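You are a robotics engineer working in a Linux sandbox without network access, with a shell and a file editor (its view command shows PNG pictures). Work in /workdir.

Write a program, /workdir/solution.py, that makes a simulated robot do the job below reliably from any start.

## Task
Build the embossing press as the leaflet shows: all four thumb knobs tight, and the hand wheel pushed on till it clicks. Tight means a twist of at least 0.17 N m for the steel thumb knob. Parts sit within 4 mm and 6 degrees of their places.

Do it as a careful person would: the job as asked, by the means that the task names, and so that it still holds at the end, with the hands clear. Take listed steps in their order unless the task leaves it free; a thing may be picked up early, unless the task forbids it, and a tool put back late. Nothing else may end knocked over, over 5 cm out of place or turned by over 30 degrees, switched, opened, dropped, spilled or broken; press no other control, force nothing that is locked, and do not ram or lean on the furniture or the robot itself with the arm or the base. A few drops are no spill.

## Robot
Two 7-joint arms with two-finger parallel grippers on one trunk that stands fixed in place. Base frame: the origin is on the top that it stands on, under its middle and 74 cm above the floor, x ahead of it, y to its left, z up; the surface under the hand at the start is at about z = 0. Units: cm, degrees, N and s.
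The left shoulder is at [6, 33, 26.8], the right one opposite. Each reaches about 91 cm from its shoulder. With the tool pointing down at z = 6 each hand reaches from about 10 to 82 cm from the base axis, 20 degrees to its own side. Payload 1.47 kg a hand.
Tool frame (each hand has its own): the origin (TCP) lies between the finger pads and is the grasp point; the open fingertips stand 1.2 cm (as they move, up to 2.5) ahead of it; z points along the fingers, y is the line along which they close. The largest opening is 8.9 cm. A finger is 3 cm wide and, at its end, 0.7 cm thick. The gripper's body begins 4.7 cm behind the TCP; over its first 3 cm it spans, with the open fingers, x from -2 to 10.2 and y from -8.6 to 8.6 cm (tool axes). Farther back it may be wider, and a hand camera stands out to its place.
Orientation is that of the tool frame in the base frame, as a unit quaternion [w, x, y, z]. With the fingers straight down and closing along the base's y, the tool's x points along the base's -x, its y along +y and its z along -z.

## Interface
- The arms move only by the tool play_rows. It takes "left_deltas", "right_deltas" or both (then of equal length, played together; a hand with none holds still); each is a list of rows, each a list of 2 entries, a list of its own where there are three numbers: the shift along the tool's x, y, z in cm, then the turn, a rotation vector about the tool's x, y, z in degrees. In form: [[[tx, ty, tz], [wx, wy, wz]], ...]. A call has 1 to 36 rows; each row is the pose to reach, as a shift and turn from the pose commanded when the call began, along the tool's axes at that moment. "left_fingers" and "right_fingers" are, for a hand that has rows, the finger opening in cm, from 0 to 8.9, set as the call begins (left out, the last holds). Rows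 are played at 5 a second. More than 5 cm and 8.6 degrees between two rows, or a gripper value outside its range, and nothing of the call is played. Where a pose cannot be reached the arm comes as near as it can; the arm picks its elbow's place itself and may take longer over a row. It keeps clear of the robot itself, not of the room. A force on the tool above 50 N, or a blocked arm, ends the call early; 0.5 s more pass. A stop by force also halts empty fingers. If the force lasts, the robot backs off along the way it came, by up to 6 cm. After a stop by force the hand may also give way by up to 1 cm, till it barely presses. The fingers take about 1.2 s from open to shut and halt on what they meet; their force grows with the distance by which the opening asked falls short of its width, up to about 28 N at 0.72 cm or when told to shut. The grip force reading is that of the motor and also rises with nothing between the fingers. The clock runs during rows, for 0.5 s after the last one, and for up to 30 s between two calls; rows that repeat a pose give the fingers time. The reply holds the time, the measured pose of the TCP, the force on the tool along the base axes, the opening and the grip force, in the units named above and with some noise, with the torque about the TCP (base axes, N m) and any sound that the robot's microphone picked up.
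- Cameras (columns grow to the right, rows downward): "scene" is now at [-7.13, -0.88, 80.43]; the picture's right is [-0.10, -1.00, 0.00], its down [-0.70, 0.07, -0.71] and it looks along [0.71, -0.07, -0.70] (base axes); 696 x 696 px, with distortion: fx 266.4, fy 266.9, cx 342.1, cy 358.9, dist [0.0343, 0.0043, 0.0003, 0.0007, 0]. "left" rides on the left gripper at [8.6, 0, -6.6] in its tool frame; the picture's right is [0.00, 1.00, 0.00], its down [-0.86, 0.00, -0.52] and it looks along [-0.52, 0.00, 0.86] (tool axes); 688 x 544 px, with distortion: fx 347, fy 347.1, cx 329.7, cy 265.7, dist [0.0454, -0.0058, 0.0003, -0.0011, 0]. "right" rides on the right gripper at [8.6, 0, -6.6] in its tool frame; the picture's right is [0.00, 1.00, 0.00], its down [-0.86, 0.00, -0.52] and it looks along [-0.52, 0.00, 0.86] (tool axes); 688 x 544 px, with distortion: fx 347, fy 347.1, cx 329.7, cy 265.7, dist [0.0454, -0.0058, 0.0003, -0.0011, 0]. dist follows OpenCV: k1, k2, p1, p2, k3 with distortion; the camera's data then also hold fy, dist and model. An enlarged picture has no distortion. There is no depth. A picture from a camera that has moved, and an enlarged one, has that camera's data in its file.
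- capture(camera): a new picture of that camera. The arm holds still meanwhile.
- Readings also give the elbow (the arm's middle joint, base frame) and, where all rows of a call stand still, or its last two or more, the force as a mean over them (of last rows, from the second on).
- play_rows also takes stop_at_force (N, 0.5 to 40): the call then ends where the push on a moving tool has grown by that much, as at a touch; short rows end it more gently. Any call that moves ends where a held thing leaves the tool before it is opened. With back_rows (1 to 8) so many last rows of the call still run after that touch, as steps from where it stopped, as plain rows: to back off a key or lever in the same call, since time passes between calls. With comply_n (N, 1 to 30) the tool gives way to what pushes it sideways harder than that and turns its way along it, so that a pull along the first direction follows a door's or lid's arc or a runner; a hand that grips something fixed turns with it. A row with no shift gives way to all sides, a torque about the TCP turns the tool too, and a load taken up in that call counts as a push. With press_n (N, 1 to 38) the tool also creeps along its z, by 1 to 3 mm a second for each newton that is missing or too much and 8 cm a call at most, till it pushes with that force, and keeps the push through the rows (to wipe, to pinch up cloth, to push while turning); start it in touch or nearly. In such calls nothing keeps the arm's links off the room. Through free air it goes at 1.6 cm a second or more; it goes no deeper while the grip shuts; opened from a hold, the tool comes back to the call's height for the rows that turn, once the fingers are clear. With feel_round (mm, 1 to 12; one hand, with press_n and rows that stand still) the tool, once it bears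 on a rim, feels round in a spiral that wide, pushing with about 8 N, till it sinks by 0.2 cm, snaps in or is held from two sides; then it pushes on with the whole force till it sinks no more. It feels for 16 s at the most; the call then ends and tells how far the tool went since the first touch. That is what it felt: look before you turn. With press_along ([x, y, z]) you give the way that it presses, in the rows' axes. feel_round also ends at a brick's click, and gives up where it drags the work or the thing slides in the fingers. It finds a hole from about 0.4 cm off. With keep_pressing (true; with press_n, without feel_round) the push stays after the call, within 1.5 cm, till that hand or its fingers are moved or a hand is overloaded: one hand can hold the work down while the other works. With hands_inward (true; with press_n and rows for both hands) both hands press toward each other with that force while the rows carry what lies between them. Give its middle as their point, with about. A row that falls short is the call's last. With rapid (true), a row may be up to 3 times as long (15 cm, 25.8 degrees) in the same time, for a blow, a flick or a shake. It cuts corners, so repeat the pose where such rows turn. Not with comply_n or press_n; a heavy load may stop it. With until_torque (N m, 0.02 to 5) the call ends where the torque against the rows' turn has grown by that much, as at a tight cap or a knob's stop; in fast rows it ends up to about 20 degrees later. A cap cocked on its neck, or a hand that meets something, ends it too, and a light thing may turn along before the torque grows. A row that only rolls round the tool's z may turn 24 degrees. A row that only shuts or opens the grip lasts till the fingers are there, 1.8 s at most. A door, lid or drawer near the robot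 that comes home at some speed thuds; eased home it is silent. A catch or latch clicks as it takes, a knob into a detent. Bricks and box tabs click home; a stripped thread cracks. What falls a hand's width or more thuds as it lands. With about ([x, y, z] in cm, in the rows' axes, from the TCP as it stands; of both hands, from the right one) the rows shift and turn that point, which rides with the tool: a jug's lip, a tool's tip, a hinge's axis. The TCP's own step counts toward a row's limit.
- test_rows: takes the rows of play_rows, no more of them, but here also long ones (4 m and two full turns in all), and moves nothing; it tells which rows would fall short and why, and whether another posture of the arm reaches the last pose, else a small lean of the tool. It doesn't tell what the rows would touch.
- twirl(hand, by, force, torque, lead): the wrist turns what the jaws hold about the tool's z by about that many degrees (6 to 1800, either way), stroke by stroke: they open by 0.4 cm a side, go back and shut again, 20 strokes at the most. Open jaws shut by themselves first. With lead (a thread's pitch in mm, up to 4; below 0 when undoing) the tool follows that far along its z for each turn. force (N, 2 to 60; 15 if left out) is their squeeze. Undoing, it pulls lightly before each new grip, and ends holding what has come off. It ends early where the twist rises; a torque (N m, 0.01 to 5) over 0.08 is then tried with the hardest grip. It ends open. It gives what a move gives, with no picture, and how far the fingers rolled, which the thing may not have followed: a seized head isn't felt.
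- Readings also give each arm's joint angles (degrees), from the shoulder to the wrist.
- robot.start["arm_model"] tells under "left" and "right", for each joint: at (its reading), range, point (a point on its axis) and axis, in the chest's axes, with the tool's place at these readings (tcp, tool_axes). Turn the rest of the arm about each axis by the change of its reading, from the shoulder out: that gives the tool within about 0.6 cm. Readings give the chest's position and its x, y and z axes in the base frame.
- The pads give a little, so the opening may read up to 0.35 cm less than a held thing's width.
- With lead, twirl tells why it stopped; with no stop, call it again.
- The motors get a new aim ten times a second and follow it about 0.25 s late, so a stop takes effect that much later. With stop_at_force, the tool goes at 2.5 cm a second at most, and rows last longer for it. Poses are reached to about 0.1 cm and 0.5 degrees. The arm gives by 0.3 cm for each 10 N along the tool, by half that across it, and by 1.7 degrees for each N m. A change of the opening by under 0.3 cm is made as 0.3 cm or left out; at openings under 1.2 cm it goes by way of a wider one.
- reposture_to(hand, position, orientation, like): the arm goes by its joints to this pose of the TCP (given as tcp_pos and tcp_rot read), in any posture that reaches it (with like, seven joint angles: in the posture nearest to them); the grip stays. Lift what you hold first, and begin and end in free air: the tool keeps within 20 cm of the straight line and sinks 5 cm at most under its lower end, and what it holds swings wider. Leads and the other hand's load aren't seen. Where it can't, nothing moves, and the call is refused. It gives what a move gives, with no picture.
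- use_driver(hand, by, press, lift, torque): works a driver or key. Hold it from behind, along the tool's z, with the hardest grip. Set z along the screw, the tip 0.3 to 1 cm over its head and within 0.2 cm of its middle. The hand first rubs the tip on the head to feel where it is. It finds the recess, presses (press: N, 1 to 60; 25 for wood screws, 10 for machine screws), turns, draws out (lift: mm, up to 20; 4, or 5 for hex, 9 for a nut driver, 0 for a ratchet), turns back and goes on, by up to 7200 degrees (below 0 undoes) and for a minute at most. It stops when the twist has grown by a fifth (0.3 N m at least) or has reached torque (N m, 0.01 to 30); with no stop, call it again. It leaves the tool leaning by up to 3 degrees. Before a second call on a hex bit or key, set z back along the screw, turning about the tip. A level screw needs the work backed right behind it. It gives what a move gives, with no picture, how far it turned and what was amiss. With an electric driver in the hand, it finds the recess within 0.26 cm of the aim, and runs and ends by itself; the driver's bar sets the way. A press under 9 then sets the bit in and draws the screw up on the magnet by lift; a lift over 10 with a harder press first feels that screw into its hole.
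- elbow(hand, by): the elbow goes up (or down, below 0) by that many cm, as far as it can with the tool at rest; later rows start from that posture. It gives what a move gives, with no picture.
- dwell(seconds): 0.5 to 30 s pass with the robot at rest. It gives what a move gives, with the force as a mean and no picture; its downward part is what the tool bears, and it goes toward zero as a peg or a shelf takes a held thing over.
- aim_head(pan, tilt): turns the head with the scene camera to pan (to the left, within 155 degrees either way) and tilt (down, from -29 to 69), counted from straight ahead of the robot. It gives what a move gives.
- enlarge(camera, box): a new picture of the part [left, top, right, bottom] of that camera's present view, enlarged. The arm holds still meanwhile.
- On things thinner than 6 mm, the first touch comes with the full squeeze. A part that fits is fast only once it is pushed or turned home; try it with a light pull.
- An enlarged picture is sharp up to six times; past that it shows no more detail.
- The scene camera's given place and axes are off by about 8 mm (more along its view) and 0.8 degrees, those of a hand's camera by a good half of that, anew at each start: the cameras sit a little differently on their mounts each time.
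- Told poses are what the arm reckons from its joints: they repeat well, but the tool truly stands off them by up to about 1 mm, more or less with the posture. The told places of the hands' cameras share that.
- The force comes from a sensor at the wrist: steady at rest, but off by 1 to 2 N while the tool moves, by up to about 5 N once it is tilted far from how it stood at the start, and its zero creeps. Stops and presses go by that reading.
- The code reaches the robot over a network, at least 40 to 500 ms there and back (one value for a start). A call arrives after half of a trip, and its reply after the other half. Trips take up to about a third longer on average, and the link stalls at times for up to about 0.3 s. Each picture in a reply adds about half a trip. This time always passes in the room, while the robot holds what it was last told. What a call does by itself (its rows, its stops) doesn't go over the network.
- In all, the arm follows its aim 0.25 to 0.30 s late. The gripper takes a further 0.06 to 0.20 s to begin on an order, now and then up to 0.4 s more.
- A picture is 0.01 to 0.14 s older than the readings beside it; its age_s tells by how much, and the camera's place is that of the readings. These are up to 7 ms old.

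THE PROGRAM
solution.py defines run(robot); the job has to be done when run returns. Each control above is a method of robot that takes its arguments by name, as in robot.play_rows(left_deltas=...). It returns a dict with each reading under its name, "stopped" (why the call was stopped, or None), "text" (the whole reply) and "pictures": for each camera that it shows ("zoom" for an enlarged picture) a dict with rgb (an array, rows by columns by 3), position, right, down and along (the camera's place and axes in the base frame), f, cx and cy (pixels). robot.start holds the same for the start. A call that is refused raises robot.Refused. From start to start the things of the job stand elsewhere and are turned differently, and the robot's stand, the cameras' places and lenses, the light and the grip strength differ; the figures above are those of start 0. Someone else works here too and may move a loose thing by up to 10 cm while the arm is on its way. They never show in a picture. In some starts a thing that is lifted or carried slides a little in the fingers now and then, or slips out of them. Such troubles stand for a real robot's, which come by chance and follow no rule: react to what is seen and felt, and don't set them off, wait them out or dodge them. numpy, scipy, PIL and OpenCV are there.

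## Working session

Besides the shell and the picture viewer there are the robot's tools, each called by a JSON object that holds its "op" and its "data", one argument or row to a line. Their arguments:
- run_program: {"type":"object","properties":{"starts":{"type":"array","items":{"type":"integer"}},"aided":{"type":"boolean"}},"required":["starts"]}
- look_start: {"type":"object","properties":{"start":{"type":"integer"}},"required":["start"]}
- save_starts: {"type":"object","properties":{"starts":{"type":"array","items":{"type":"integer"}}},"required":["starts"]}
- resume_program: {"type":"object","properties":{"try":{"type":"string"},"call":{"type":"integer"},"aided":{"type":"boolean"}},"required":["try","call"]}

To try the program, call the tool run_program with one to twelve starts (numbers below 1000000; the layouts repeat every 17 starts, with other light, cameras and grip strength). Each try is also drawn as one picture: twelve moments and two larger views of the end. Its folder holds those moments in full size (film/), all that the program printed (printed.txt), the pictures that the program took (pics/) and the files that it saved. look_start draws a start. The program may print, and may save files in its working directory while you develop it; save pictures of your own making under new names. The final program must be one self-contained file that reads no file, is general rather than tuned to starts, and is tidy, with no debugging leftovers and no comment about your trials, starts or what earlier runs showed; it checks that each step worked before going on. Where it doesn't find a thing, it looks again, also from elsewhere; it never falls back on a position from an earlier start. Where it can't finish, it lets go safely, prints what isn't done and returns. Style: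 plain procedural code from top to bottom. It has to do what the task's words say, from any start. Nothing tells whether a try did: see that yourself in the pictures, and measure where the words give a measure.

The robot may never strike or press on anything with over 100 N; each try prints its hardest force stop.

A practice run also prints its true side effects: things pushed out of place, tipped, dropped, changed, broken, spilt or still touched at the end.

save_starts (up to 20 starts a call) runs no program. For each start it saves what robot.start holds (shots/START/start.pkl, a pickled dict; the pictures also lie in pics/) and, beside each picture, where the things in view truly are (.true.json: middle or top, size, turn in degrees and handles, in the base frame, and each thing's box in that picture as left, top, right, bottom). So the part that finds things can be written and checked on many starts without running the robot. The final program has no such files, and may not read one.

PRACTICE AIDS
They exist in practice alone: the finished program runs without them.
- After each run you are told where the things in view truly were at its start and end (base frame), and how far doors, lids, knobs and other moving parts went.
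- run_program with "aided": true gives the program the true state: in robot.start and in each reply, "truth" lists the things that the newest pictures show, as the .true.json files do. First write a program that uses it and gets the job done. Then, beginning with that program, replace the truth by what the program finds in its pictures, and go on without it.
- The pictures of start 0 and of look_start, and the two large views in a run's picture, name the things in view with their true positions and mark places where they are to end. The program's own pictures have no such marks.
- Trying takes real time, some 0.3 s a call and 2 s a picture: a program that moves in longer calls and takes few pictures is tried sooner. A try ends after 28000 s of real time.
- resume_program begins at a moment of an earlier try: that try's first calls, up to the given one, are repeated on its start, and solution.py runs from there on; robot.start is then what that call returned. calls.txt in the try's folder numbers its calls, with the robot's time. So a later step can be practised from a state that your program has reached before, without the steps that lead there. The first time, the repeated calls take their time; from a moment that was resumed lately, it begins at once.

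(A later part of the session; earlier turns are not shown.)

```bash
cd /workdir/dev; cat p3_motion.py p4_scene.py
```

```text
# ---------------------------------------------------------------- moving

HOME = upright(180)
SCAN = turn(Y, -10) @ HOME
HIGH = 22
STILL = [[0, 0, 0], [0, 0, 0]]


def act(name, **arguments):
    """Works one control and notes the readings and any click."""
    try:
        reply = getattr(W['robot'], name)(**arguments)
    except W['robot'].Refused as reason:
        raise Miss(f'a move was refused: {reason}')
    if 'left_tcp_pos' in reply:
        W['reading'] = reply
    W['clicked'] |= any(line.startswith('heard') and ('snap' in line or 'click' in line)
                        for line in reply['text'].split('\n'))
    if 'left the tool' in str(reply.get('stopped')):
        raise Miss('the part slipped out of the fingers')
    return reply


def reading(hand, name):
    return np.array(W['reading'][f'{hand}_{name}'], float)


def tool(hand):
    return frame(reading(hand, 'tcp_pos'), Rotation.from_quat(np.roll(reading(hand, 'tcp_rot'), -1)).as_matrix())


def opening(hand):
    return float(reading(hand, 'gripper_width'))


def loaded(hand):
    return reading(hand, 'grip_force') > 5 and opening(hand) > .2


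def gap(a, b):
    """How far apart two poses are, in cm and in degrees."""
    return norm(a[:3, 3] - b[:3, 3]), norm(turn_of(inv(a) @ b))


def near(a, b, cm, degrees):
    return bool((np.array(gap(a, b)) < (cm, degrees)).all())


def line(a, b, step=3.5, twist=6.):
    """Poses on the straight way from a to b; in a wide turn the wrist goes by way of its middle position."""
    middle = HOME if gap(a, b)[1] > 45 else a[:3, :3]
    start, end = (turn_of(T[:3, :3] @ middle.T) for T in (a, b))
    n = int(max(gap(a, b)[0] / step, norm(end - start) / twist)) + 1
    return [frame(a[:3, 3] + t * (b[:3, 3] - a[:3, 3]), turn(start + t * (end - start), 1) @ middle)
            for t in np.arange(1, n + 1) / n]


def settle(hand, aim):
    """Keeps track of the pose that the arm was last told: the measured one wanders about it."""
    error = inv(aim) @ tool(hand)
    error = np.append(error[:3, 3], turn_of(error))
    W['aim'][hand] = aim @ nudge(error * np.where(abs(error) > [.25] * 3 + [1] * 3, 1, .2))


def play(hand, poses, fingers=None, **options):
    """Plays the poses, and tells why they were stopped, if they were."""
    if fingers is not None:
        options[hand + '_fingers'] = float(np.clip(fingers, 0, 8.9))
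    while poses:
        rows = [inv(W['aim'][hand]) @ T for T in poses[:36]]
        rows = rows[:next((i for i, T in enumerate(rows) if i and norm(turn_of(T)) > 170), 36)]
        options[hand + '_deltas'] = [[T[:3, 3].tolist(), turn_of(T).tolist()] for T in rows]
        stopped = act('play_rows', **options)['stopped']
        last, poses = poses[len(rows) - 1], poses[len(rows):]
        settle(hand, last)
        if stopped or (poses and not near(tool(hand), last, 1, 2)):
            return stopped or 'fell short'
    return None


def move(hand, *goals, fingers=None, step=3.5, **options):
    """Goes through the goals in straight lines; tells whether the last was reached."""
    poses = [W['aim'][hand]]
    for goal in goals:
        poses += line(poses[-1], goal, step)
    stopped = play(hand, poses[1:] + poses[-1:], fingers, **options)
    return not stopped and near(tool(hand), goals[-1], .6, 2)


def bearing(hand, T):
    """By how much the arm points inward to reach the pose."""
    x, y, _ = T[:3, 3] - 24 * T[:3, 2] - W['shoulder'][hand]
    return np.degrees(np.arctan2(-y * HANDS[hand], x))


def arm_links(hand, joints):
    """How each link of the arm has moved from the model's posture at these joint angles."""
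    model, links = W['arms'][hand], [W['chest']]
    for point, axis, change in zip(np.array(model['point']), np.array(model['axis']), joints - model['at']):
        links.append(links[-1] @ frame(point, turn(axis / norm(axis), change)) @ frame(-point))
    return links


def arm_pose(hand, joints):
    model = W['arms'][hand]
    return arm_links(hand, joints)[-1] @ frame(model['tcp'], np.transpose(model['tool_axes']))


def posture(hand, goal):
    """The joint angles that reach the goal with the elbow over the arm, and the upper arm never turned outward."""
    def miss(joints, T):
        error = inv(T) @ arm_pose(hand, joints)
        return np.r_[error[:3, 3], turn_of(error) / 2, min(joints[0] - 12, -joints[2])]

    joints = np.array([0, 0, 0, 120, 0, 60, 0.])
    for T in line(arm_pose(hand, joints), goal, 25, 35):
        joints = least_squares(miss, joints, args=(T,), method='lm', max_nfev=40).x
    return joints


def roomy(hand, joints):
    """Whether the arm in this posture stays off the wall behind it, the leaflet before its shoulder and the fences."""
    elbow, wrist = (apply(arm_links(hand, joints)[k], W['arms'][hand]['point'][k]) for k in (3, 5))
    room = distance(np.linspace(elbow, wrist), W['fences']) - np.linspace(10, 7)
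    return elbow[0] > -7 and joints[1] < 40 + .4 * joints[0] and room.min() > 0


def aloft(T, height=HIGH):
    return raised(T, max(0, height - T[2, 3]))


def repose(hand, goal):
    """Goes to the goal by the joints, so that the elbow is over the arm; tells whether it got there.

    A wide change of the tool's lean is made in stages: in one go, the tool would sag or the arm would sweep round.
    """
    way, count = line(tool(hand), goal, 1), int(angle(tool(hand)[:3, 2], goal[:3, 2]) / 42) + 1
    stages = [piece[-1] for piece in np.array_split(way, count)]
    postures = [posture(hand, T) for T in stages]
    if not all(roomy(hand, joints) for joints in postures):
        return False
    for T, joints in zip(stages, postures):
        try:
            act('reposture_to', hand=hand, position=T[:3, 3].tolist(), like=joints.clip(-174, 174).tolist(),
                orientation=np.roll(Rotation.from_matrix(T[:3, :3]).as_quat(), 1).tolist())
        except Miss:
            W['aim'][hand] = tool(hand)
            return False
        settle(hand, T)
    return near(tool(hand), goal, 1, 3)


def swing(hand, goal, height=HIGH):
    """Takes the hand up and to a high pose, if need be by way of an easy pose."""
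    if tool(hand)[2, 3] < height - 2 and not rise(hand, height - tool(hand)[2, 3]):
        return False
    easy = frame((48, (goal[1, 3] + tool(hand)[1, 3]) / 2, height + 5), HOME)
    return repose(hand, goal) or (repose(hand, easy) and repose(hand, goal))


def mind_elbow(hand):
    """Lifts the elbow back over the arm where it has drifted outward."""
    outward = turn(Z, -HANDS[hand] * bearing(hand, tool(hand))) @ Y * HANDS[hand]
    if (reading(hand, 'elbow') - W['shoulder'][hand]) @ outward > 5:
        act('elbow', hand=hand, by=8)


def travel(hand, goal, height):
    """Goes up, across with the TCP at least at that height, and down to the goal."""
    here = W['aim'][hand]
    if norm((goal - here)[:2, 3]) > 1.5 or gap(here, goal)[1] > 15:
        start, end = aloft(here, height), aloft(goal, height)
        ways = line(start, end, 14, 90)
        for way in [[start] + ways[:1]] + [[T] for T in ways[1:]]:
            arrived = move(hand, *way)
            mind_elbow(hand)
            if not arrived:
                return False
    return move(hand, goal)


def reach(hand, goal, fingers):
    """Brings the empty hand to the goal from above."""
    take_turn(hand)
    if not near(tool(hand), goal, 4, 20) and not swing(hand, aloft(goal)):
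        return False
    return move(hand, goal, fingers=fingers)


def set_fingers(hand, width):
    rows = 3 + int(abs(width - opening(hand)) * .8)
    act('play_rows', **{hand + '_deltas': [STILL] * rows, hand + '_fingers': float(np.clip(width, 0, 8.9))})


def feel(hand, goal, force, slow=()):
    """Goes straight to the goal, slowly within the given spans of distance from it; tells whether a touch ended it."""
    poses = []
    for T in line(W['aim'][hand], goal, .04, .2)[::-1]:
        fine = any(least <= gap(T, goal)[0] <= most for least, most in slow)
        if not poses or not near(T, poses[0], .13 if fine else .44, 2):
            poses.insert(0, T)
    return bool(play(hand, poses + [goal], stop_at_force=force))


def press(hand, force, **options):
    """Pushes on from where the tool stands."""
    act('play_rows', press_n=force, **{hand + '_deltas': [STILL] * 3}, **options)
    settle(hand, W['aim'][hand])


def roll(hand, to, steps=30):
    """Steps about the tool's z that bring the wrist so many degrees from its middle, clockwise seen from behind."""
    return np.outer(np.linspace(0, to + HANDS[hand] * reading(hand, 'joint angles')[6], steps + 1)[1:], Z)


def unwind(hand, to):
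    play(hand, [W['aim'][hand] @ frame(axes=turn(step, 1)) for step in roll(hand, to, 20)])
    mind_elbow(hand)


def rise(hand, height, **options):
    return move(hand, raised(W['aim'][hand], height), **options)


def park(hand):
    """Takes the hand out of the other one's way."""
    goal = frame((51, W['middle'] + 33 * HANDS[hand], 32), SCAN)
    if gap(tool(hand), goal)[0] > 2:
        swing(hand, goal)


def take_turn(hand):
    park('left' if hand == 'right' else 'right')


def look(hand):
    return make_view(act('capture', camera=hand)['pictures'][hand], hand, tool(hand), opening(hand))


# ---------------------------------------------------------------- the scene

def seat_pose(hand, kind, seat):
    return W['base'][hand] @ frame(seat, SIDEWAYS if kind == 'hand wheel' else KIT[kind]['stand'])


def free_seats(kind):
    return [seat for seat in SEATS[kind] if not any((p['kind'], p['seat']) == (kind, seat) for p in W['parts'])]


def middle_of(kind, T):
    return apply(T, KIT[kind]['middle'])


def things(hand, but=None):
    """Kinds and poses of the base and of all the parts whose place is known, but one."""
    return [('base', W['base'][hand])] + [
        (p['kind'], p['pose'] if p['seat'] is None else seat_pose(hand, p['kind'], p['seat']))
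        for p in W['parts'] if p is not but and not p['lost']]


def obstacles(hand, but=None):
    return solids_of(things(hand, but))


def overlap(kind, T, solids):
    return (distance(apply(T, KIT[kind]['skin']), solids) < .15).mean()


def find_base():
    """Unfolds both arms and looks for the press's base."""
    for y in (26, 14, 36):
        found = []
        for hand, side in HANDS.items():
            swing(hand, frame((51, y * side, 34), SCAN))
            set_fingers(hand, 8.9)
            view = look(hand)
            W['mat'][hand] = guess_mat_tint(view)
            found += search(view, 'base')[:1]
        merit, T = max(found, key=lambda t: t[0], default=(0, None))
        if merit > .3:
            T = frame((*T[:2, 3], MAT_Z + PLATE), turn(Z, turn_of(T)[2]))
            W.update(base={hand: T for hand in HANDS}, middle=T[1, 3])
            return
    raise Trouble('the base of the press was not found')


def calibrate(hand):
    """Measures the base from all round, and with it how the camera truly sits on the hand and how it shows the mat."""
    take_turn(hand)
    base, views = W['base'][hand], []
    for yaw, lean, height in ((180, -20 * HANDS[hand] * X, 20), (90, 0 * X, 18), (180, 16 * Y, 18), (270, 0 * X, 18),
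                              (180, -18 * Y, 20), (180, 10 * HANDS[hand] * X, 26)):
        if swing(hand, frame(base[:3, 3] + height * turn(lean, 1)[:, 2], turn(lean, 1) @ upright(yaw))):
            views.append(look(hand))
    beside = apply(base, [(x, y, -PLATE) for x in range(-6, 11) for y in (-15, 11.5)])
    W['mat'][hand] = np.median(np.vstack([sample(tints(view), project(view, beside)[0])[in_sight(view, beside)]
                                          for view in views]), 0)
    leeway = [.5, .5, .5, .6, .6, .6, .3] + [2, 2, .01, .001, .001, 5] + [.04] * 3 * len(views)
    x = np.zeros(len(leeway))

    def guess(x):
        return [corrected(dict(view, told=frame(slip) @ view['told']), x[:7])
                for view, slip in zip(views, x[13:].reshape(-1, 3))], base @ nudge(x[7:13])

    def misfits(x):
        cameras, T = guess(x)
        return np.concatenate([misfit(camera, T, match) for camera, match in zip(cameras, matches)])

    matches = []
    for view in views:
        start = colour_match(view, 'base', base, 45)[1]
        T, _ = max((fit([view], 'base', frame((dx, dy, 0)) @ start, (1, 1, 1, .5, .5, 2), .7)
                    for dx in (-.8, 0, .8) for dy in (-.8, 0, .8)), key=lambda t: t[1])
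        matches.append(match_edges(view, KIT['base'], T, .12))
    for reach in (2, 1, .5):
        x = adjust(x, leeway, misfits, reach)
    for reach in (.35, .25, .17, .12, .1, .08):
        cameras, T = guess(x)
        matches = [match_edges(camera, KIT['base'], T, reach) for camera in cameras]
        x = adjust(x, leeway, misfits, reach)
    if (abs(misfits(x)) < .06).sum() < .4 * sum(match['count'] for match in matches):
        raise Trouble('the base of the press could not be measured')
    W['mount'][hand], W['base'][hand] = x[:7], guess(x)[1]


def take_stock(views):
    """Notes the parts that the views show lying on the mat; tells how many of each kind are missing."""
    W['parts'], missing = [], {kind: len(seats) for kind, seats in SEATS.items()}
    found = [(merit, kind, T, view) for view in views for kind in SEATS
             for merit, T in search(view, kind, obstacles('left')) if merit > .2]
    for _, kind, T, view in sorted(found, key=lambda t: -t[0] * KIT[t[1]]['radius'] ** .25):
        covered = hidden(view['camera'][:3, 3], apply(T, KIT[kind]['skin']), obstacles('left')).mean()
        if missing[kind] and covered < .4 and overlap(kind, T, obstacles('left')) < .3:
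            W['parts'].append(dict(kind=kind, pose=T, seat=None, lost=False))
            missing[kind] -= 1
    return missing


def fence_in(views):
    """Measures the mat's board, and notes what else the arms keep off: the table, the leaflet and the wall."""
    corners = np.array([ground(view, pixel, MAT_Z) for view in views for pixel in mat_outline(view)[:, 0]])
    (x0, y0, _), (x1, y1, _) = corners.min(0) - .5, corners.max(0) + .5
    leaflet = moved(frame((x0 - 1, W['middle'], 0), turn(Y, -32)), [box(-20, 0, -40, 40, 0, 32)])
    W['board'] = box(x0, x1, y0, y1, -3, MAT_Z)
    W['fences'] = [box(x0, x1, y0, y1, -3, MAT_Z + .1), box(0, 100, -100, 100, -9, .1),
                   box(-30, 100, y1 + 19, y1 + 40, 0, 100)] + leaflet


def survey():
    """Looks over the mat, from more and more places till every part is found."""
    views = []
    for places in ([('left', 51, 22), ('right', 51, 22)], [('left', 46, 4)], [('left', 45, 31), ('right', 45, 31)]):
        for hand, x, y in places:
            reach(hand, frame((x, W['middle'] + y * HANDS[hand], 32), SCAN), 8.9)
            views.append(look(hand))
        missing = take_stock(views)
        if not any(missing.values()):
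            break
    fence_in(views[:2])
    for T in [part['pose'] for part in W['parts'] if 'roller' in part['kind']]:
        W['parts'] += [dict(kind='cradle', pose=resting('cradle', T[:3, :3] @ SIDEWAYS.T, apply(T, end * Z)), seat=None,
                            lost=False) for end in (-7.85, 7.85)]
    for kind, count in missing.items():
        W['parts'] += [dict(kind=kind, pose=frame((50, W['middle'], 0)), seat=None, lost=True) for _ in range(count)]


# ---------------------------------------------------------------- parts that were moved or have fallen

def look_round(place):
    """Close views of a place from above and from all sides."""
    hand = 'left' if place[1] > W['middle'] else 'right'
    take_turn(hand)
    x, y, views = np.clip(place[0], 35, 60), W['middle'] + np.clip(place[1] - W['middle'], -42, 40), []
    for shift, lean, yaw in ((-6, -18, 0), (0, 0, 100), (0, 0, 20), (0, 0, -60), (0, 0, -140)):
        if swing(hand, frame((max(x + shift, 36 - lean / 5), y, 21), turn(Y, lean) @ upright(180 + yaw * HANDS[hand]))):
            if opening(hand) < 8.5:
                set_fingers(hand, 8.9)
            views.append(look(hand))
    if not views:
        raise Trouble(f'the {hand} arm does not move')
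    return hand, views


def all_in_place(hand, views, but=None):
    """Checks the loose parts that the views show well; those that are gone count as lost."""
    gone = []
    for part in W['parts']:
        kind, T = part['kind'], part['pose']
        if kind in SEATS and part is not but and part['seat'] is None and not (part['lost'] or part.get('fresh')):
            cover, points = obstacles(hand, part), apply(T, KIT[kind]['skin'])
            good = [view for view in views if norm(view['camera'][:3, 3] - T[:3, 3]) < 32
                    and in_sight(view, points, cover).mean() > .8]
            if good:
                there, share = fit(good, kind, T, ON_MAT, .35, cover)
                gone += [part] * int(share < .4 or gap(there, T)[0] > .6)
    for part in gone:
        part['lost'] = True
    return not gone


def credit(kind, T, solids):
    """What speaks for a pose besides its edges: a part neither floats nor sinks in.

    A knob on the mat mirrors it and shows few edges, while elsewhere any clutter may look like one.
    """
    points = apply(T, KIT[kind]['skin'])
    gaps = distance(points, solids + W['fences'])
    on_mat = abs(points[:, 2].min() - MAT_Z) < .2 and distance(points, W['fences'][:1]).min() < .2
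    return -.15 * (gaps.min() > .2) - .3 * ((gaps < -.5).mean() > .1) + (kind == 'thumb knob') * (.12 if on_mat else -.05)


def spot(hand, views, part, place):
    """The likeliest pose of a lost part, with a merit: where it was, belongs or stands, else fallen, on or off the mat."""
    kind, known, found = part['kind'], things(hand), []
    hints = [part['pose']] + [seat_pose(hand, kind, seat) for seat in free_seats(kind)]
    hints += [T for merit, T in search(views[0], kind) if merit > .2 and overlap(kind, T, solids_of(known)) < .3][:3]
    for beyond in (None, 0., .4, 1.):
        guesses = hints if beyond is None else guess_poses(views, kind, place, known, beyond)
        if guesses and kind == 'thumb knob' and beyond in (0, 1):
            guesses += [resting(kind, turn(Z, yaw) @ turn(X, tilt), middle_of(kind, guesses[0]), MAT_Z * (1 - beyond))
                        for tilt in (55, 90) for yaw in range(0, 360, 30)]
        if guesses:
            T, share = locate(views, kind, guesses, solids_of(known) + [W['board']])
            found.append((T, (share + credit(kind, T, solids_of(known))) * (overlap(kind, T, solids_of(known)) < .6)))
            if found[-1][1] > .68:
                break
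    return max(found, key=lambda t: t[1])


def note(hand, part, T):
    """Notes where a part was seen; on its seat it counts as mounted, a knob or the wheel only when made fast."""
    kind = part['kind']
    lowest = apply(T, KIT[kind]['skin'])[:, 2].min()
    for floor in (0, MAT_Z):
        if abs(lowest - floor) < .25:
            axes = turn(Z, np.degrees(np.arctan2(T[1, 0], T[0, 0]))) if angle(T[:3, 2], Z) < 4 else T[:3, :3]
            T = resting(kind, axes, middle_of(kind, T), floor)
    if not alike(kind, T, part.get('noted', T), 1.2, 20):
        W['blocked'] = []
    part.update(pose=T, noted=T, lost=False, fresh=True)
    for seat in free_seats(kind):
        if alike(kind, T, seat_pose(hand, kind, seat), .35, 5) and part.get('fast', kind not in FASTENED):
            part['seat'] = seat


def find(part):
    """Looks for a lost part where it was last, then ever farther from there."""
    kind, last = part['kind'], middle_of(part['kind'], part['pose'])[:2]
    tiles = [np.array([x, W['middle'] + y]) for x in (38, 56) for y in (-44, -22, 0, 22, 44)]
    places = [last] + sorted(tiles, key=lambda tile: norm(tile - last))
    for _ in range(len(places) + 3):
        place = places.pop(0) if places else last
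        hand, views = look_round(place)
        all_in_place(hand, views)
        T, share = spot(hand, views, part, place)
        if share > .45 and norm(middle_of(kind, T)[:2] - place) > 9:
            part['pose'] = T
            places.insert(0, middle_of(kind, T)[:2])
        elif share > .6:
            return note(hand, part, T)
    raise Trouble(f'the {kind} was not found')
```

```bash
cd /workdir/dev; cat p5_grips.py p6_steps.py
```

```text
# ---------------------------------------------------------------- choosing how to hold a part

# How a part is held for mounting, as it stands: the middle of the fingertips, the tool's yaws, the part's width there,
# and how much wider the fingers are to go round it and to let it go.
GRIPS = {
    'lower block': ((0, 0, 1.7), [0], 2.2, 2., 1.),
    'steel roller': ((0, -1, -.9), [90, 270], 2.8, 1.8, 1.),
    'feed table': ((0, 0, 2.7), [90], 5.6, 2., .5),
    'tall block': ((0, 0, 1.9), [0], 2.2, 2., 1.),
    'rubber roller': ((0, -2, -.9), [90, 270], 2.8, 1.8, 1.),
    'pressure block': ((0, 0, .3), [90], 7.2, 1.6, 1.),
    'bridge': ((0, 0, 1.4), [90], 2., 2.4, 1.5),
    'thumb knob': ((0, 0, .55), [0], 2.42, 1.6, .8),
    'gear guard': ((0, -.5, 6), [90, 270], 5.2, 2., .6),
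    'hand wheel': ((0, 0, 1.3), [0], 5.56, 2., 1.5),
}
ROUND = [turn(Z, a) @ X for a in range(0, 360, 30)]


def block_pinches(height):
    return ([((0, 0, height / 2), X, 7.2)] + [((x, 0, height / 2), Y, 2.2) for x in (0, -2.4, 2.4)]
            + [((x, 0, height / 2), Z, height) for x in (-2, 2)])


# Where else a part may be pinched, to turn it upright or to move it: the middle, the line of closing and the width.
PINCHES = {
    'lower block': block_pinches(2.6),
    'steel roller': [((0, 0, z), way, 2.8) for z in (-1, -4, 2) for way in ROUND[:6]],
    'feed table': [((0, y, 3.3), X, 5.6) for y in (0, -3.5, 3.5)] + [((0, y, 1.2), X, 2) for y in (0, -2.8, 2.8)]
                  + [((0, 0, 1.2), Y, 8)] + [((x, y, 4.1), Y, .6) for x in (0, -1.5, 1.5) for y in (-5.5, 5.5)]
                  + [((x, y, 3.3), Z, .4) for x in (-2.3, 2.3) for y in (0, -2.5, 2.5)],
    'tall block': block_pinches(3.4),
    'rubber roller': [((0, 0, z), way, 2.8) for z in (-1, -4, 2) for way in ROUND[:6]],
    'pressure block': block_pinches(1.2),
    'bridge': [((0, y, 2.3), X, 2) for y in (0, -2.5, 2.5)] + [((0, 0, 2.3), Y, 7.9)]
              + [((0, y, .4), X, 7.2) for y in (0, -6, 6)],
    'thumb knob': [((0, 0, z), way, 2.42) for z in (1.15, .85, 1.45) for way in ROUND[:6]] + [((0, 0, .85), Z, 1.7)],
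    'gear guard': [((0, 0, z), X, 5.2) for z in (4, 6.5, 1.5)] + [((x, 0, z), Y, 2.8) for x in (-2, 2) for z in (4, 6.5)],
    'hand wheel': [((0, 0, z), way, 5.56) for z in (2.1, 1.6, 2.6) for way in ROUND[:6]] + [((0, 0, 1.45), Z, 2.9)],
}

# How a part can lie: which way of its own points down, from how far off it settles so, and how good that is.
BLOCK_RESTS = [(-Z, 20, 2), (Y, 20, 1), (-Y, 20, 1), (Z, 5, 0)]
RESTS = {
    'lower block': BLOCK_RESTS,
    'steel roller': [(way, 15, 2) for way in ROUND],
    'feed table': [(-Z, 10, 2), (Z, 5, 0)] + [(.865 * way - .502 * Z, 35, 1) for way in ROUND[::3]],
    'tall block': BLOCK_RESTS,
    'rubber roller': [(way, 15, 2) for way in ROUND],
    'pressure block': [(-Z, 30, 2), (Z, 30, 2), (Y, 5, 0), (-Y, 5, 0)],
    'bridge': [(-Z, 40, 2)] + [(.707 * (way + Z), 18, 1) for way in (X, -X)],
    'thumb knob': [(-Z, 20, 2), (Z, 5, 0)] + [(way, 15, 1) for way in ROUND],
    'gear guard': [(-Z, 6, 2)] + [(way, 30, 1) for way in ROUND[::3]],
    'hand wheel': [(-Z, 20, 2), (Z, 5, 0)] + [(way, 8, 1) for way in ROUND],
}


def clearance(T, width, solids, shifts=(0 * Z,)):
    """The least room, up to 1 cm, round the hand at the pose and shifted from there."""
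    least, middles = 1., np.array([F[:3, 3] for _, F, _ in solids])
    for shift in shifts:
        there = frame(shift) @ T
        close = distance(middles, moved(there, gripper(width))) < [norm(half) + 1 for _, _, half in solids]
        points = apply(there, hand_skin(round(width, 1)))
        least = min(least, distance(points, [solid for solid, is_close in zip(solids, close) if is_close]).min())
        if least < 0:
            break
    return least


def room_for(T, width, wide, solids):
    """The room round the hand as it comes along its axis with the fingers wide, shuts them and rises."""
    if any(near(T, blocked, 2.5, 12) for blocked in W['blocked']) or clearance(T, width + .3, solids) < .08:
        return 0.
    back = -T[:3, 2]
    shifts = [way * back for way in (0, 1.5, 3, 5, 6.5)] + [6.5 * back + 3 * Z, 6.5 * back + 7 * Z]
    return clearance(T, wide, solids, shifts)


def reachable(hand, T):
    """Whether the arm gets to the pose and over it, off its joints' ends and with room for its links."""
    low, high = np.transpose(W['arms'][hand]['range'])
    for goal in (T, aloft(T @ frame(-6.5 * Z))):
        joints = posture(hand, goal)
        within = (joints > low + 12).all() and (joints < high - 12).all() and joints[3] > 30 and joints[5] > 10
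        if not (within and near(arm_pose(hand, joints), goal, .5, 2) and roomy(hand, joints)):
            return False
    return norm(turn_of(T[:3, :3] @ HOME.T)) < 165


def hands_for(part):
    return sorted(HANDS, key=lambda hand: HANDS[hand] * (W['middle'] - part['pose'][1, 3]))


def awkward(T):
    return angle(T[:3, 2], -Z) / 30 + norm(turn_of(T[:3, :3] @ HOME.T)) / 400


def mounting_grip(part, seat):
    """The grip for mounting with the most room for the fingers and the easiest pose of the wrist, if there is one."""
    kind, options, solids = part['kind'], [], obstacles('left') + W['fences']
    tips, yaws, width, wider, looser = GRIPS[kind]
    for spin in range(0, 360, max(10, KIT[kind]['repeat'])):
        for yaw in yaws:
            T = part['pose'] @ frame(axes=turn(Z, spin) @ KIT[kind]['stand'].T)
            T = T @ frame(tips + fingertip(width) * Z, upright(yaw))
            for extra in (wider, wider / 2) if angle(T[:3, 2], -Z) < 62 else ():
                room = room_for(T, width, width + extra, solids)
                merit = min(room, .8) + .3 * extra / wider - awkward(T) - .02 * np.sign(seat[1] or 1) * T[1, 0]
                if room > .2:
                    options.append((merit - (kind == 'gear guard' and yaw == 270), T, extra))
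    for hand in ['left'] if kind == 'hand wheel' else hands_for(part):
        for _, T, extra in sorted(options, key=lambda t: -t[0]):
            if reachable(hand, T):
                return dict(hand=hand, held=inv(T) @ part['pose'], width=width, wide=width + extra, loose=width + looser)
    return None


def ways_to_rest(kind, held, width):
    """How a part held so can be set on the mat: (merit, the tool's tilt and height), the best first."""
    found, points, hand_points = [], apply(held, KIT[kind]['skin']), hand_skin(round(width + .3, 1))
    for down, tolerance, rank in RESTS[kind]:
        down = held[:3, :3] @ down
        axis = np.cross(Z, down) + 1e-9
        for lean in (0, tolerance / 2, tolerance):
            tilt = max(0, angle(down, Z) - lean)
            if tilt < 66:
                axes = HOME @ turn(axis / norm(axis), -tilt)
                height = -(points @ axes[2]).min()
                if height + (hand_points @ axes[2]).min() > .2:
                    found.append((10 * rank - lean / 20 - tilt / 40, frame((MAT_Z + height) * Z, axes)))
    return sorted(found, key=lambda t: -t[0])


def free_place(hand, part, held, width, T):
    """Turns and shifts the tool's pose T to where the part that it holds has the most room on the mat, if anywhere.

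    A part that is not upright should show its top to the left or right: from there the arm can lean in for it.
    """
    _, board, half = W['board']
    places = apply(board, [(x, y, 0) for x in spread(half[0] - 4, 2) for y in spread(half[1] - 4, 2)]) * (1, 1, 0)
    places = places[(places[:, 1] - W['middle']) * HANDS[hand] > -12]
    points, solids, options = KIT[part['kind']]['skin'], obstacles(hand, part), []
    points = points[::len(points) // 80 + 1]
    for yaw in range(-135, 180, 45):
        turned = frame(axes=turn(Z, yaw)) @ T
        turned = frame(-middle_of(part['kind'], turned @ held) * (1, 1, 0)) @ turned
        spread_out = (places[:, None] + apply(turned @ held, points)).reshape(-1, 3)
        rooms = distance(spread_out, solids).reshape(len(places), -1).min(1)
        rooms *= (distance(spread_out * (1, 1, 0), [W['board']]) < 0).reshape(len(places), -1).all(1)
        merits = np.minimum(rooms, 6) - norm(places - (48, W['middle'] + 20 * HANDS[hand], 0), axis=1) / 25
        merits += 3 * abs((turned @ held)[1, 2]) - abs(yaw) / 200
        options += [(merits[k], frame(places[k]) @ turned) for k in np.argsort(-merits)[:12] if rooms[k] > 1.2]
    unreachable = []
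    for _, goal in sorted(options, key=lambda t: -t[0]):
        shifts = [0 * Z, 3 * Z, 7 * Z, -3 * goal[:3, 2], -6 * goal[:3, 2]]
        if not any(near(goal, other, 10, 5) for other in unreachable) and clearance(goal, width + 1, solids + W['fences'][2:], shifts) > .6:
            if reachable(hand, goal):
                return goal
            unreachable.append(goal)
    return None


def resting_place(hand, part, held, width):
    """The tool's pose that sets the part down as well as may be, if there is one."""
    for _, T in ways_to_rest(part['kind'], held, width)[:4]:
        goal = free_place(hand, part, held, width, T)
        if goal is not None:
            return goal
    return None


def pinches(part):
    """The tool's poses and widths that pinch the part from above without touching the table or the mat, with a merit."""
    for middle, way, width in PINCHES[part['kind']]:
        middle, way = apply(part['pose'], middle), part['pose'][:3, :3] @ way
        for y in (way, -way) if abs(way[2]) < .8 else ():
            for lean in range(-60, 61, 10):
                z = turn(y, lean) @ (y * y[2] - Z) / norm(y[:2])
                for side in (0, -.6, .6, -1.1, 1.1):
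                    for depth in (1.6, 1., .6, .3):
                        T = frame(middle, np.stack([np.cross(y, z), y, z], 1)) @ frame((side, 0, depth - fingertip(width)))
                        tips = apply(T, [(a, b * (width / 2 + .7), fingertip(width)) for a in (-1.5, 1.5) for b in (-1, 1)])
                        if distance(tips, W['fences']).min() > .08 and z[2] < -.45:
                            yield min(depth, 1) - abs(side) / 3 - norm(middle - middle_of(part['kind'], part['pose'])) / 8, T, width


def turning_grip(part):
    """The grip from which the part can be set down in a free place most nearly upright, if there is one."""
    options, solids = [], obstacles('left') + W['fences']
    for merit, T, width in pinches(part):
        rests = ways_to_rest(part['kind'], inv(T) @ part['pose'], width)
        if rests:
            options.append((merit + rests[0][0] - awkward(T), T, width, rests[0][1]))
    failed = []
    for _, T, width, rest in sorted(options, key=lambda t: -t[0]):
        held, wide = inv(T) @ part['pose'], min(width + 1.4, 8.9)
        if not any(near(T, other, 3, 4) for other in failed) and room_for(T, width, wide, solids) > .2:
            for hand in hands_for(part):
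                if reachable(hand, T) and free_place(hand, part, held, width, rest) is not None:
                    return dict(hand=hand, held=held, width=width, wide=wide, loose=min(width + 1, 8.9))
            failed.append(T)
    return None


# ---------------------------------------------------------------- picking up and setting down

def hand_pose(part):
    """Where the tool is when it holds the part as it lies."""
    return part['pose'] @ inv(part['held'])


def holding(hand, part):
    return loaded(hand) and abs(opening(hand) - part['width'] + .15) < .45


def take(hand, part):
    """Shuts the fingers on the part, after a look from nearby and another from the last place; tells whether it is held.

    A grip that fails on a part that was just measured from all round is not tried again.
    """
    kind, trusted = part['kind'], part.pop('fresh', False)
    if not reach(hand, hand_pose(part) @ frame(-6.5 * Z), part['wide']):
        W['blocked'].append(hand_pose(part))
        return False
    view, cover = look(hand), obstacles(hand, part)
    T, share = fit([view], kind, part['pose'], ON_MAT, .25 if trusted else .5, cover)
    if share > .55:
        part['pose'] = T
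    if not all_in_place(hand, [view], part):
        return False
    goal = hand_pose(part)
    if share > (.25 if trusted else .55):
        move(hand, goal @ frame(-4.5 * Z))
        if not feel(hand, goal, 5):
            T, share = fit([look(hand)], kind, part['pose'], ON_MAT, .35, cover)
            if trusted or (share > .5 and alike(kind, T, part['pose'], .3, 6)):
                set_fingers(hand, part['width'] - .9)
                if holding(hand, part):
                    return True
                set_fingers(hand, part['wide'])
        move(hand, goal @ frame(-6.5 * Z), step=1.5)
    if trusted:
        W['blocked'].append(goal)
    return False


def lift(hand, part):
    """Lifts the part gently and, as far as there is room, brings it in from the mat's end before it is carried high."""
    if not rise(hand, 3, step=1, stop_at_force=12):
        raise Miss('the part is stuck')
    here, (_, board, half), solids = W['aim'][hand], W['board'], obstacles(hand, part) + W['fences']
    offset, points = (here - board)[1, 3], apply(part['held'], KIT[part['kind']]['skin'])
    inward = (offset.clip(15 - half[1], half[1] - 15) - offset) * Y
    way = list(takewhile(lambda T: distance(apply(T, points), solids).min() > 1.5 and clearance(T, part['width'], solids) >= 1,
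                         line(here, frame(inward) @ here, 1)))
    if len(way) > 3 and reachable(hand, way[-1]):
        move(hand, way[-1])


def carry(hand, part, goal):
    """Lifts the part and takes it over the posts to the goal."""
    lift(hand, part)
    under = apply(part['held'], KIT[part['kind']]['skin']) @ np.c_[Z, -W['aim'][hand][2, :3]]
    if not travel(hand, goal, W['base'][hand][2, 3] + POST_TOP + 2.5 + max(2.5, under.max())):
        raise Miss('the way to the press is blocked')


def see_in_hand(hand, part, view):
    """Measures how the part lies in the fingers; tells whether it was seen there."""
    T, cover = view['tool'], obstacles(hand, part)
    pose, share = fit([view], part['kind'], T @ part['held'], (.03, .03, .005, .05, .05, .3), .17, cover, T[:3, :3])
    slides = [(0, 0, 0)] + [(x, z, 0) for x, z in ((.6, 0), (-.6, 0), (0, .6), (0, 1.2))]
    for x, z, tilt in slides + [(0, 0, tilt) for tilt in (-12, 12, -25, 25)]:
        start = T @ frame((x, 0, z), turn(Y, tilt)) @ part['held']
        other, better = fit([view], part['kind'], start, (.5, .05, .5, 1, 10, 1), .35, cover, T[:3, :3])
        if better > share + .08:
            pose, share = other, better
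        if share > .7:
            break
    if share > .45:
        part['held'] = inv(T) @ pose
    return share > .45


def release(hand, part):
    """Opens the fingers and draws back; the part counts as lost till it is seen again."""
    part.update(pose=tool(hand) @ part['held'], lost=True)
    set_fingers(hand, part['loose'])
    move(hand, W['aim'][hand] @ frame((-7 if W['aim'][hand][2, 2] < -.9 else -5) * Z), step=1.5)


def set_down(hand, part):
    """Puts the held part on a free place of the mat, as nearly upright as the grip allows, or else back where it lay."""
    lift(hand, part)
    height = HIGH + max(0, norm(apply(part['held'], KIT[part['kind']]['skin']), axis=1).max() - 4)
    if not move(hand, aloft(W['aim'][hand], height), stop_at_force=12):
        raise Miss('the part is stuck')
    see_in_hand(hand, part, look(hand))
    goal = resting_place(hand, part, part['held'], part['width'])
    goal = hand_pose(part) if goal is None else goal
    if not (swing(hand, aloft(goal, height), height) and move(hand, raised(goal, 4))):
        raise Miss('the place to set the part down was not reached')
    feel(hand, raised(goal, -.8), 4, [(0, 1.4)])
    release(hand, part)


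def clear_hand(hand, part):
    """Empties the hand after an attempt that went wrong."""
    for _ in range(2):
        W['aim'][hand] = tool(hand)
        if loaded(hand) and not part['lost']:
            try:
                set_down(hand, part)
            except Miss as miss:
                print(f"{part['kind']}: {miss}")
    if not part['lost']:
        W['aim'][hand] = tool(hand)
        if loaded(hand):
            feel(hand, raised(tool(hand), -tool(hand)[2, 3]), 4)
        release(hand, part)


# ---------------------------------------------------------------- mounting

# How far over its seat a part first meets what guides it, and how far over it the fingers have to stop.
ENTRY = {'lower block': 9.5, 'steel roller': 2.1, 'feed table': 1.6, 'tall block': 6.9, 'rubber roller': 2.1,
         'pressure block': 3.5, 'bridge': 2.3, 'thumb knob': 1.5, 'gear guard': 1.6, 'hand wheel': 1.25}
STOP = {'lower block': .75, 'feed table': .6, 'thumb knob': .9}
LEVEL = SIDEWAYS @ upright(90) @ turn(Z, -30)


def way_in(kind):
    """The line along which a part goes onto its seat, in the frame of the press's base."""
    return Y if kind == 'hand wheel' else Z


def over_seat(hand, kind, seat, T):
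    """How far out along its way in the pose is, and how far beside that line."""
    offset = apply(inv(W['base'][hand]), T[:3, 3]) - seat
    return offset @ way_in(kind), norm(np.cross(offset, way_in(kind)))


def height_over(hand, part, seat):
    return over_seat(hand, part['kind'], seat, tool(hand) @ part['held'])[0]


def started(hand, part, seat):
    """Whether a knob or the wheel already sits on the end of its post or shaft; there the wheel droops."""
    kind = part['kind']
    out, beside = over_seat(hand, kind, seat, part['pose'])
    leeway, lean = (.6, 25) if kind == 'hand wheel' else (.35, 6)
    return out < ENTRY[kind] - .1 and beside < leeway and angle(part['pose'][:3, 2], way_in(kind)) < lean


def held_goal(hand, part, seat, height, like=None):
    """The tool's pose that holds the part at that height over its seat, turned as nearly as may be like given axes."""
    kind, like = part['kind'], W['aim'][hand][:3, :3] if like is None else like
    past_gears = -.4 * Y * (kind == 'gear guard' and height > ENTRY[kind] + .45)
    S = seat_pose(hand, kind, seat + height * way_in(kind) + past_gears)
    if kind == 'hand wheel':
        return frame(S[:3, 3], W['base'][hand][:3, :3] @ LEVEL) @ frame(-part['held'][:3, 3])
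    spins = range(0, 360, KIT[kind]['repeat'] if KIT[kind]['repeat'] > 30 else 1)
    return max((S @ frame(axes=turn(Z, spin)) @ inv(part['held']) for spin in spins),
               key=lambda T: np.trace(T[:3, :3].T @ like))


def line_up(hand, part, seat, heights):
    """Brings the held part nearer to its seat, measuring it and the base at each height."""
    kind = part['kind']
    for height in heights:
        if not move(hand, held_goal(hand, part, seat, height)):
            raise Miss('the way to the seat is blocked')
        view = look(hand)
        if not holding(hand, part) or not see_in_hand(hand, part, view):
            raise Miss('the part is not in the fingers as it was taken')
        cover = solids_of(things(hand, part)[1:] + [(kind, view['tool'] @ part['held'])])
        W['base'][hand] = fit([view], 'base', W['base'][hand], (.03, .03, .003, .001, .001, .02), .17, cover)[0]
        last = held_goal(hand, part, seat, STOP.get(kind, 0))
        askew = kind in FASTENED and angle(part['held'][:3, 2], -Z) > 5
        if askew or clearance(last, part['loose'], obstacles(hand, part) + W['fences']) < -.15:
            raise Miss('the part has slid too far in the fingers')


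def lower(hand, part, seat, touch=6):
    """Lowers the part onto what guides it and on to its seat, feeling round where it gets no farther."""
    entry, stop = ENTRY[part['kind']], STOP.get(part['kind'], 0)
    end = stop or -.3
    move(hand, held_goal(hand, part, seat, entry + .4))
    for _ in range(5):
        before = height_over(hand, part, seat)
        feel(hand, held_goal(hand, part, seat, end), touch, [(0, .8), (entry - end - .4, 99)])
        if height_over(hand, part, seat) > max(stop + .25, before - .3):
            press(hand, 6, feel_round=2, press_along=(-W['aim'][hand][2, :3]).tolist())
        if height_over(hand, part, seat) < stop + .25:
            return True
    return False


def check_seat(hand, part, seat):
    """Looks whether the part that was let go sits on its seat; in doubt it stays lost, for a closer look."""
    kind, view, cover = part['kind'], look(hand), obstacles(hand, part)
    place = seat_pose(hand, kind, seat)[:3, 3]
    fits = [fit([view], kind, frame(place + out * way_in(kind), part['pose'][:3, :3]), (.08, .08, .08, .5, .5, 20), .17,
                cover, part['pose'][:3, :3]) for out in (0, .5, 1)]
    T, share = fits[0]
    if share > .45 and share > max(other for _, other in fits[1:]):
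        note(hand, part, T)


def slide_on(hand, part, seat):
    """Sets the part over its posts or pins, or into its notches."""
    entry = ENTRY[part['kind']]
    carry(hand, part, held_goal(hand, part, seat, entry + 2.5, HOME + .3 * W['aim'][hand][:3, :3]))
    for heights in ((entry + 2.5, entry + .5), (entry + .5,), (entry + .5,)):
        line_up(hand, part, seat, heights)
        if lower(hand, part, seat):
            release(hand, part)
            return check_seat(hand, part, seat)
        rise(hand, entry + .5 - height_over(hand, part, seat), step=1)
    raise Miss('the part does not go down')


def start_thread(hand, part, seat):
    """Turns the knob on under a light push till it holds against a light pull."""
    for _ in range(3):
        rows = [[[0, 0, 0], step.tolist()] for step in roll(hand, 115)]
        act('play_rows', press_n=4, comply_n=2, about=part['held'][:3, 3].tolist(), **{hand + '_deltas': rows})
        W['aim'][hand] = tool(hand)
        if feel(hand, raised(tool(hand), .5), 4, [(0, 9)]):
            return
        if not lower(hand, part, seat, 4):
            break
        set_fingers(hand, part['loose'])
        unwind(hand, -125)
        set_fingers(hand, part['width'] - .9)
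    raise Miss('the thread does not catch')


def screw_on(hand, part, seat):
    """Sets the knob on its post, starts its thread, takes a new grip right over the post and twirls it tight."""
    if not started(hand, part, seat):
        inward = bearing(hand, seat_pose(hand, 'thumb knob', seat) @ frame(axes=HOME))
        carry(hand, part, held_goal(hand, part, seat, 4, upright(min(330, 310 - HANDS[hand] * inward))))
        line_up(hand, part, seat, (4, 2))
        if not lower(hand, part, seat, 4):
            raise Miss('the knob does not go onto its post')
    start_thread(hand, part, seat)
    height, tips = height_over(hand, part, seat), GRIPS['thumb knob'][0][2] + fingertip(part['width'])
    set_fingers(hand, part['loose'])
    part['held'] = frame(tips * Z, HOME)
    move(hand, held_goal(hand, part, seat, height), step=1)
    for _ in range(25):
        unwind(hand, -105)
        part['fast'] = 'torque asked' in act('twirl', hand=hand, by=210, force=15, torque=.25, lead=1.25)['text']
        W['aim'][hand] = tool(hand)
        if part['fast'] or height_over(hand, part, seat) < -.4:
            break
    release(hand, part)
    check_seat(hand, part, seat)


def push_on(hand, part, seat):
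    """Pushes the hand wheel onto the end of the rubber roller till it clicks."""
    lift(hand, part)
    if not swing(hand, raised(held_goal(hand, part, seat, 4.5), 12)):
        raise Miss('the way to the press is blocked')
    line_up(hand, part, seat, (4.5, 1.8))
    W['clicked'] = False
    feel(hand, held_goal(hand, part, seat, 0), 6, [(0, 9)])
    press(hand, 16, comply_n=4)
    if height_over(hand, part, seat) > .8:
        press(hand, 16, feel_round=3)
    if height_over(hand, part, seat) > .8:
        move(hand, W['aim'][hand] @ frame(-3 * Z), step=1)
        raise Miss('the wheel does not go onto the shaft')
    if not W['clicked']:
        press(hand, 38, comply_n=4)
    part['fast'] = W['clicked']
    release(hand, part)
    check_seat(hand, part, seat)


def push_home(hand, part, seat):
    """Pushes the wheel that sits loosely on the shaft home with the fingertips: a grip may give before it clicks."""
    part.update(held=frame((2.9 + fingertip(1.5)) * Z, HOME), lost=True)
    if reach(hand, held_goal(hand, part, seat, 3), 1.5):
        W['clicked'] = False
        feel(hand, held_goal(hand, part, seat, 0), 5, [(0, 9)])
        for force in (16, 30, 38, 38):
            if not W['clicked']:
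                press(hand, force)
        part['fast'] = W['clicked']
        move(hand, held_goal(hand, part, seat, 3), fingers=3, step=1)


# ---------------------------------------------------------------- the job

def plan(kind, seat):
    """The next part to take and the grip for it: to mount it, else to turn it upright or to make room round it."""
    loose = [part for part in W['parts'] if part['seat'] is None and part['kind'] in SEATS]
    target = seat_pose('left', kind, seat)[:3, 3]
    for wanted in sorted((p for p in loose if p['kind'] == kind), key=lambda p: norm(p['pose'][:3, 3] - target)):
        grip = mounting_grip(wanted, seat)
        if grip:
            return wanted, grip, True
        points = apply(wanted['pose'], KIT[kind]['skin'])
        gaps = [distance(points, solids_of([(p['kind'], p['pose'])])).min() - 9 * (p is wanted) for p in loose]
        for part in [loose[k] for k in np.argsort(gaps)[:4] if gaps[k] < 6]:
            grip = (part is wanted or part.get('moved for') is not wanted) and turning_grip(part)
            if grip:
                part['moved for'] = wanted
                return part, grip, False
    raise Trouble(f'the {kind} lies where it cannot be gripped')


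def attempt(kind, seat):
    """One try at a step, or at what has to come before it."""
    for part in W['parts']:
        if part['kind'] == kind == 'hand wheel' and started('left', part, seat):
            return push_home('left', part, seat)
    part, grip, to_mount = plan(kind, seat)
    part.update(grip)
    hand = part['hand']
    try:
        if not take(hand, part):
            part['lost'] = True
        elif to_mount:
            {'thumb knob': screw_on, 'hand wheel': push_on}.get(kind, slide_on)(hand, part, seat)
        else:
            set_down(hand, part)
    except Miss as miss:
        print(f"{part['kind']}: {miss}")
        clear_hand(hand, part)


def find_lost():
    while any(part['lost'] for part in W['parts']):
        find(next(part for part in W['parts'] if part['lost']))


def build():
    for kind, seats in SEATS.items():
        for seat in seats:
            W['blocked'] = []
            find_lost()
            for _ in range(10):
                if seat in free_seats(kind):
                    attempt(kind, seat)
                    find_lost()
            if seat in free_seats(kind):
                raise Trouble(f'the {kind} does not go on')


def run(robot):
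    start = robot.start
    W.update(robot=robot, reading=start, mount={hand: np.zeros(7) for hand in HANDS}, mat={}, parts=[], fences=[],
             clicked=False, middle=0, arms=start['arm_model'], chest=frame(start['chest position'], np.transpose(start['chest axes'])))
    W['shoulder'] = {hand: apply(W['chest'], W['arms'][hand]['point'][0]) for hand in HANDS}
    W['aim'] = {hand: tool(hand) for hand in HANDS}
    try:
        find_base()
        for hand in HANDS:
            calibrate(hand)
        survey()
        build()
        print('The press is built.')
    except Trouble as trouble:
        print(f'Stopped: {trouble}. Not mounted:', ', '.join(kind for kind in SEATS for _ in free_seats(kind)))
    for hand in HANDS:
        with suppress(Trouble):
            park(hand)
```

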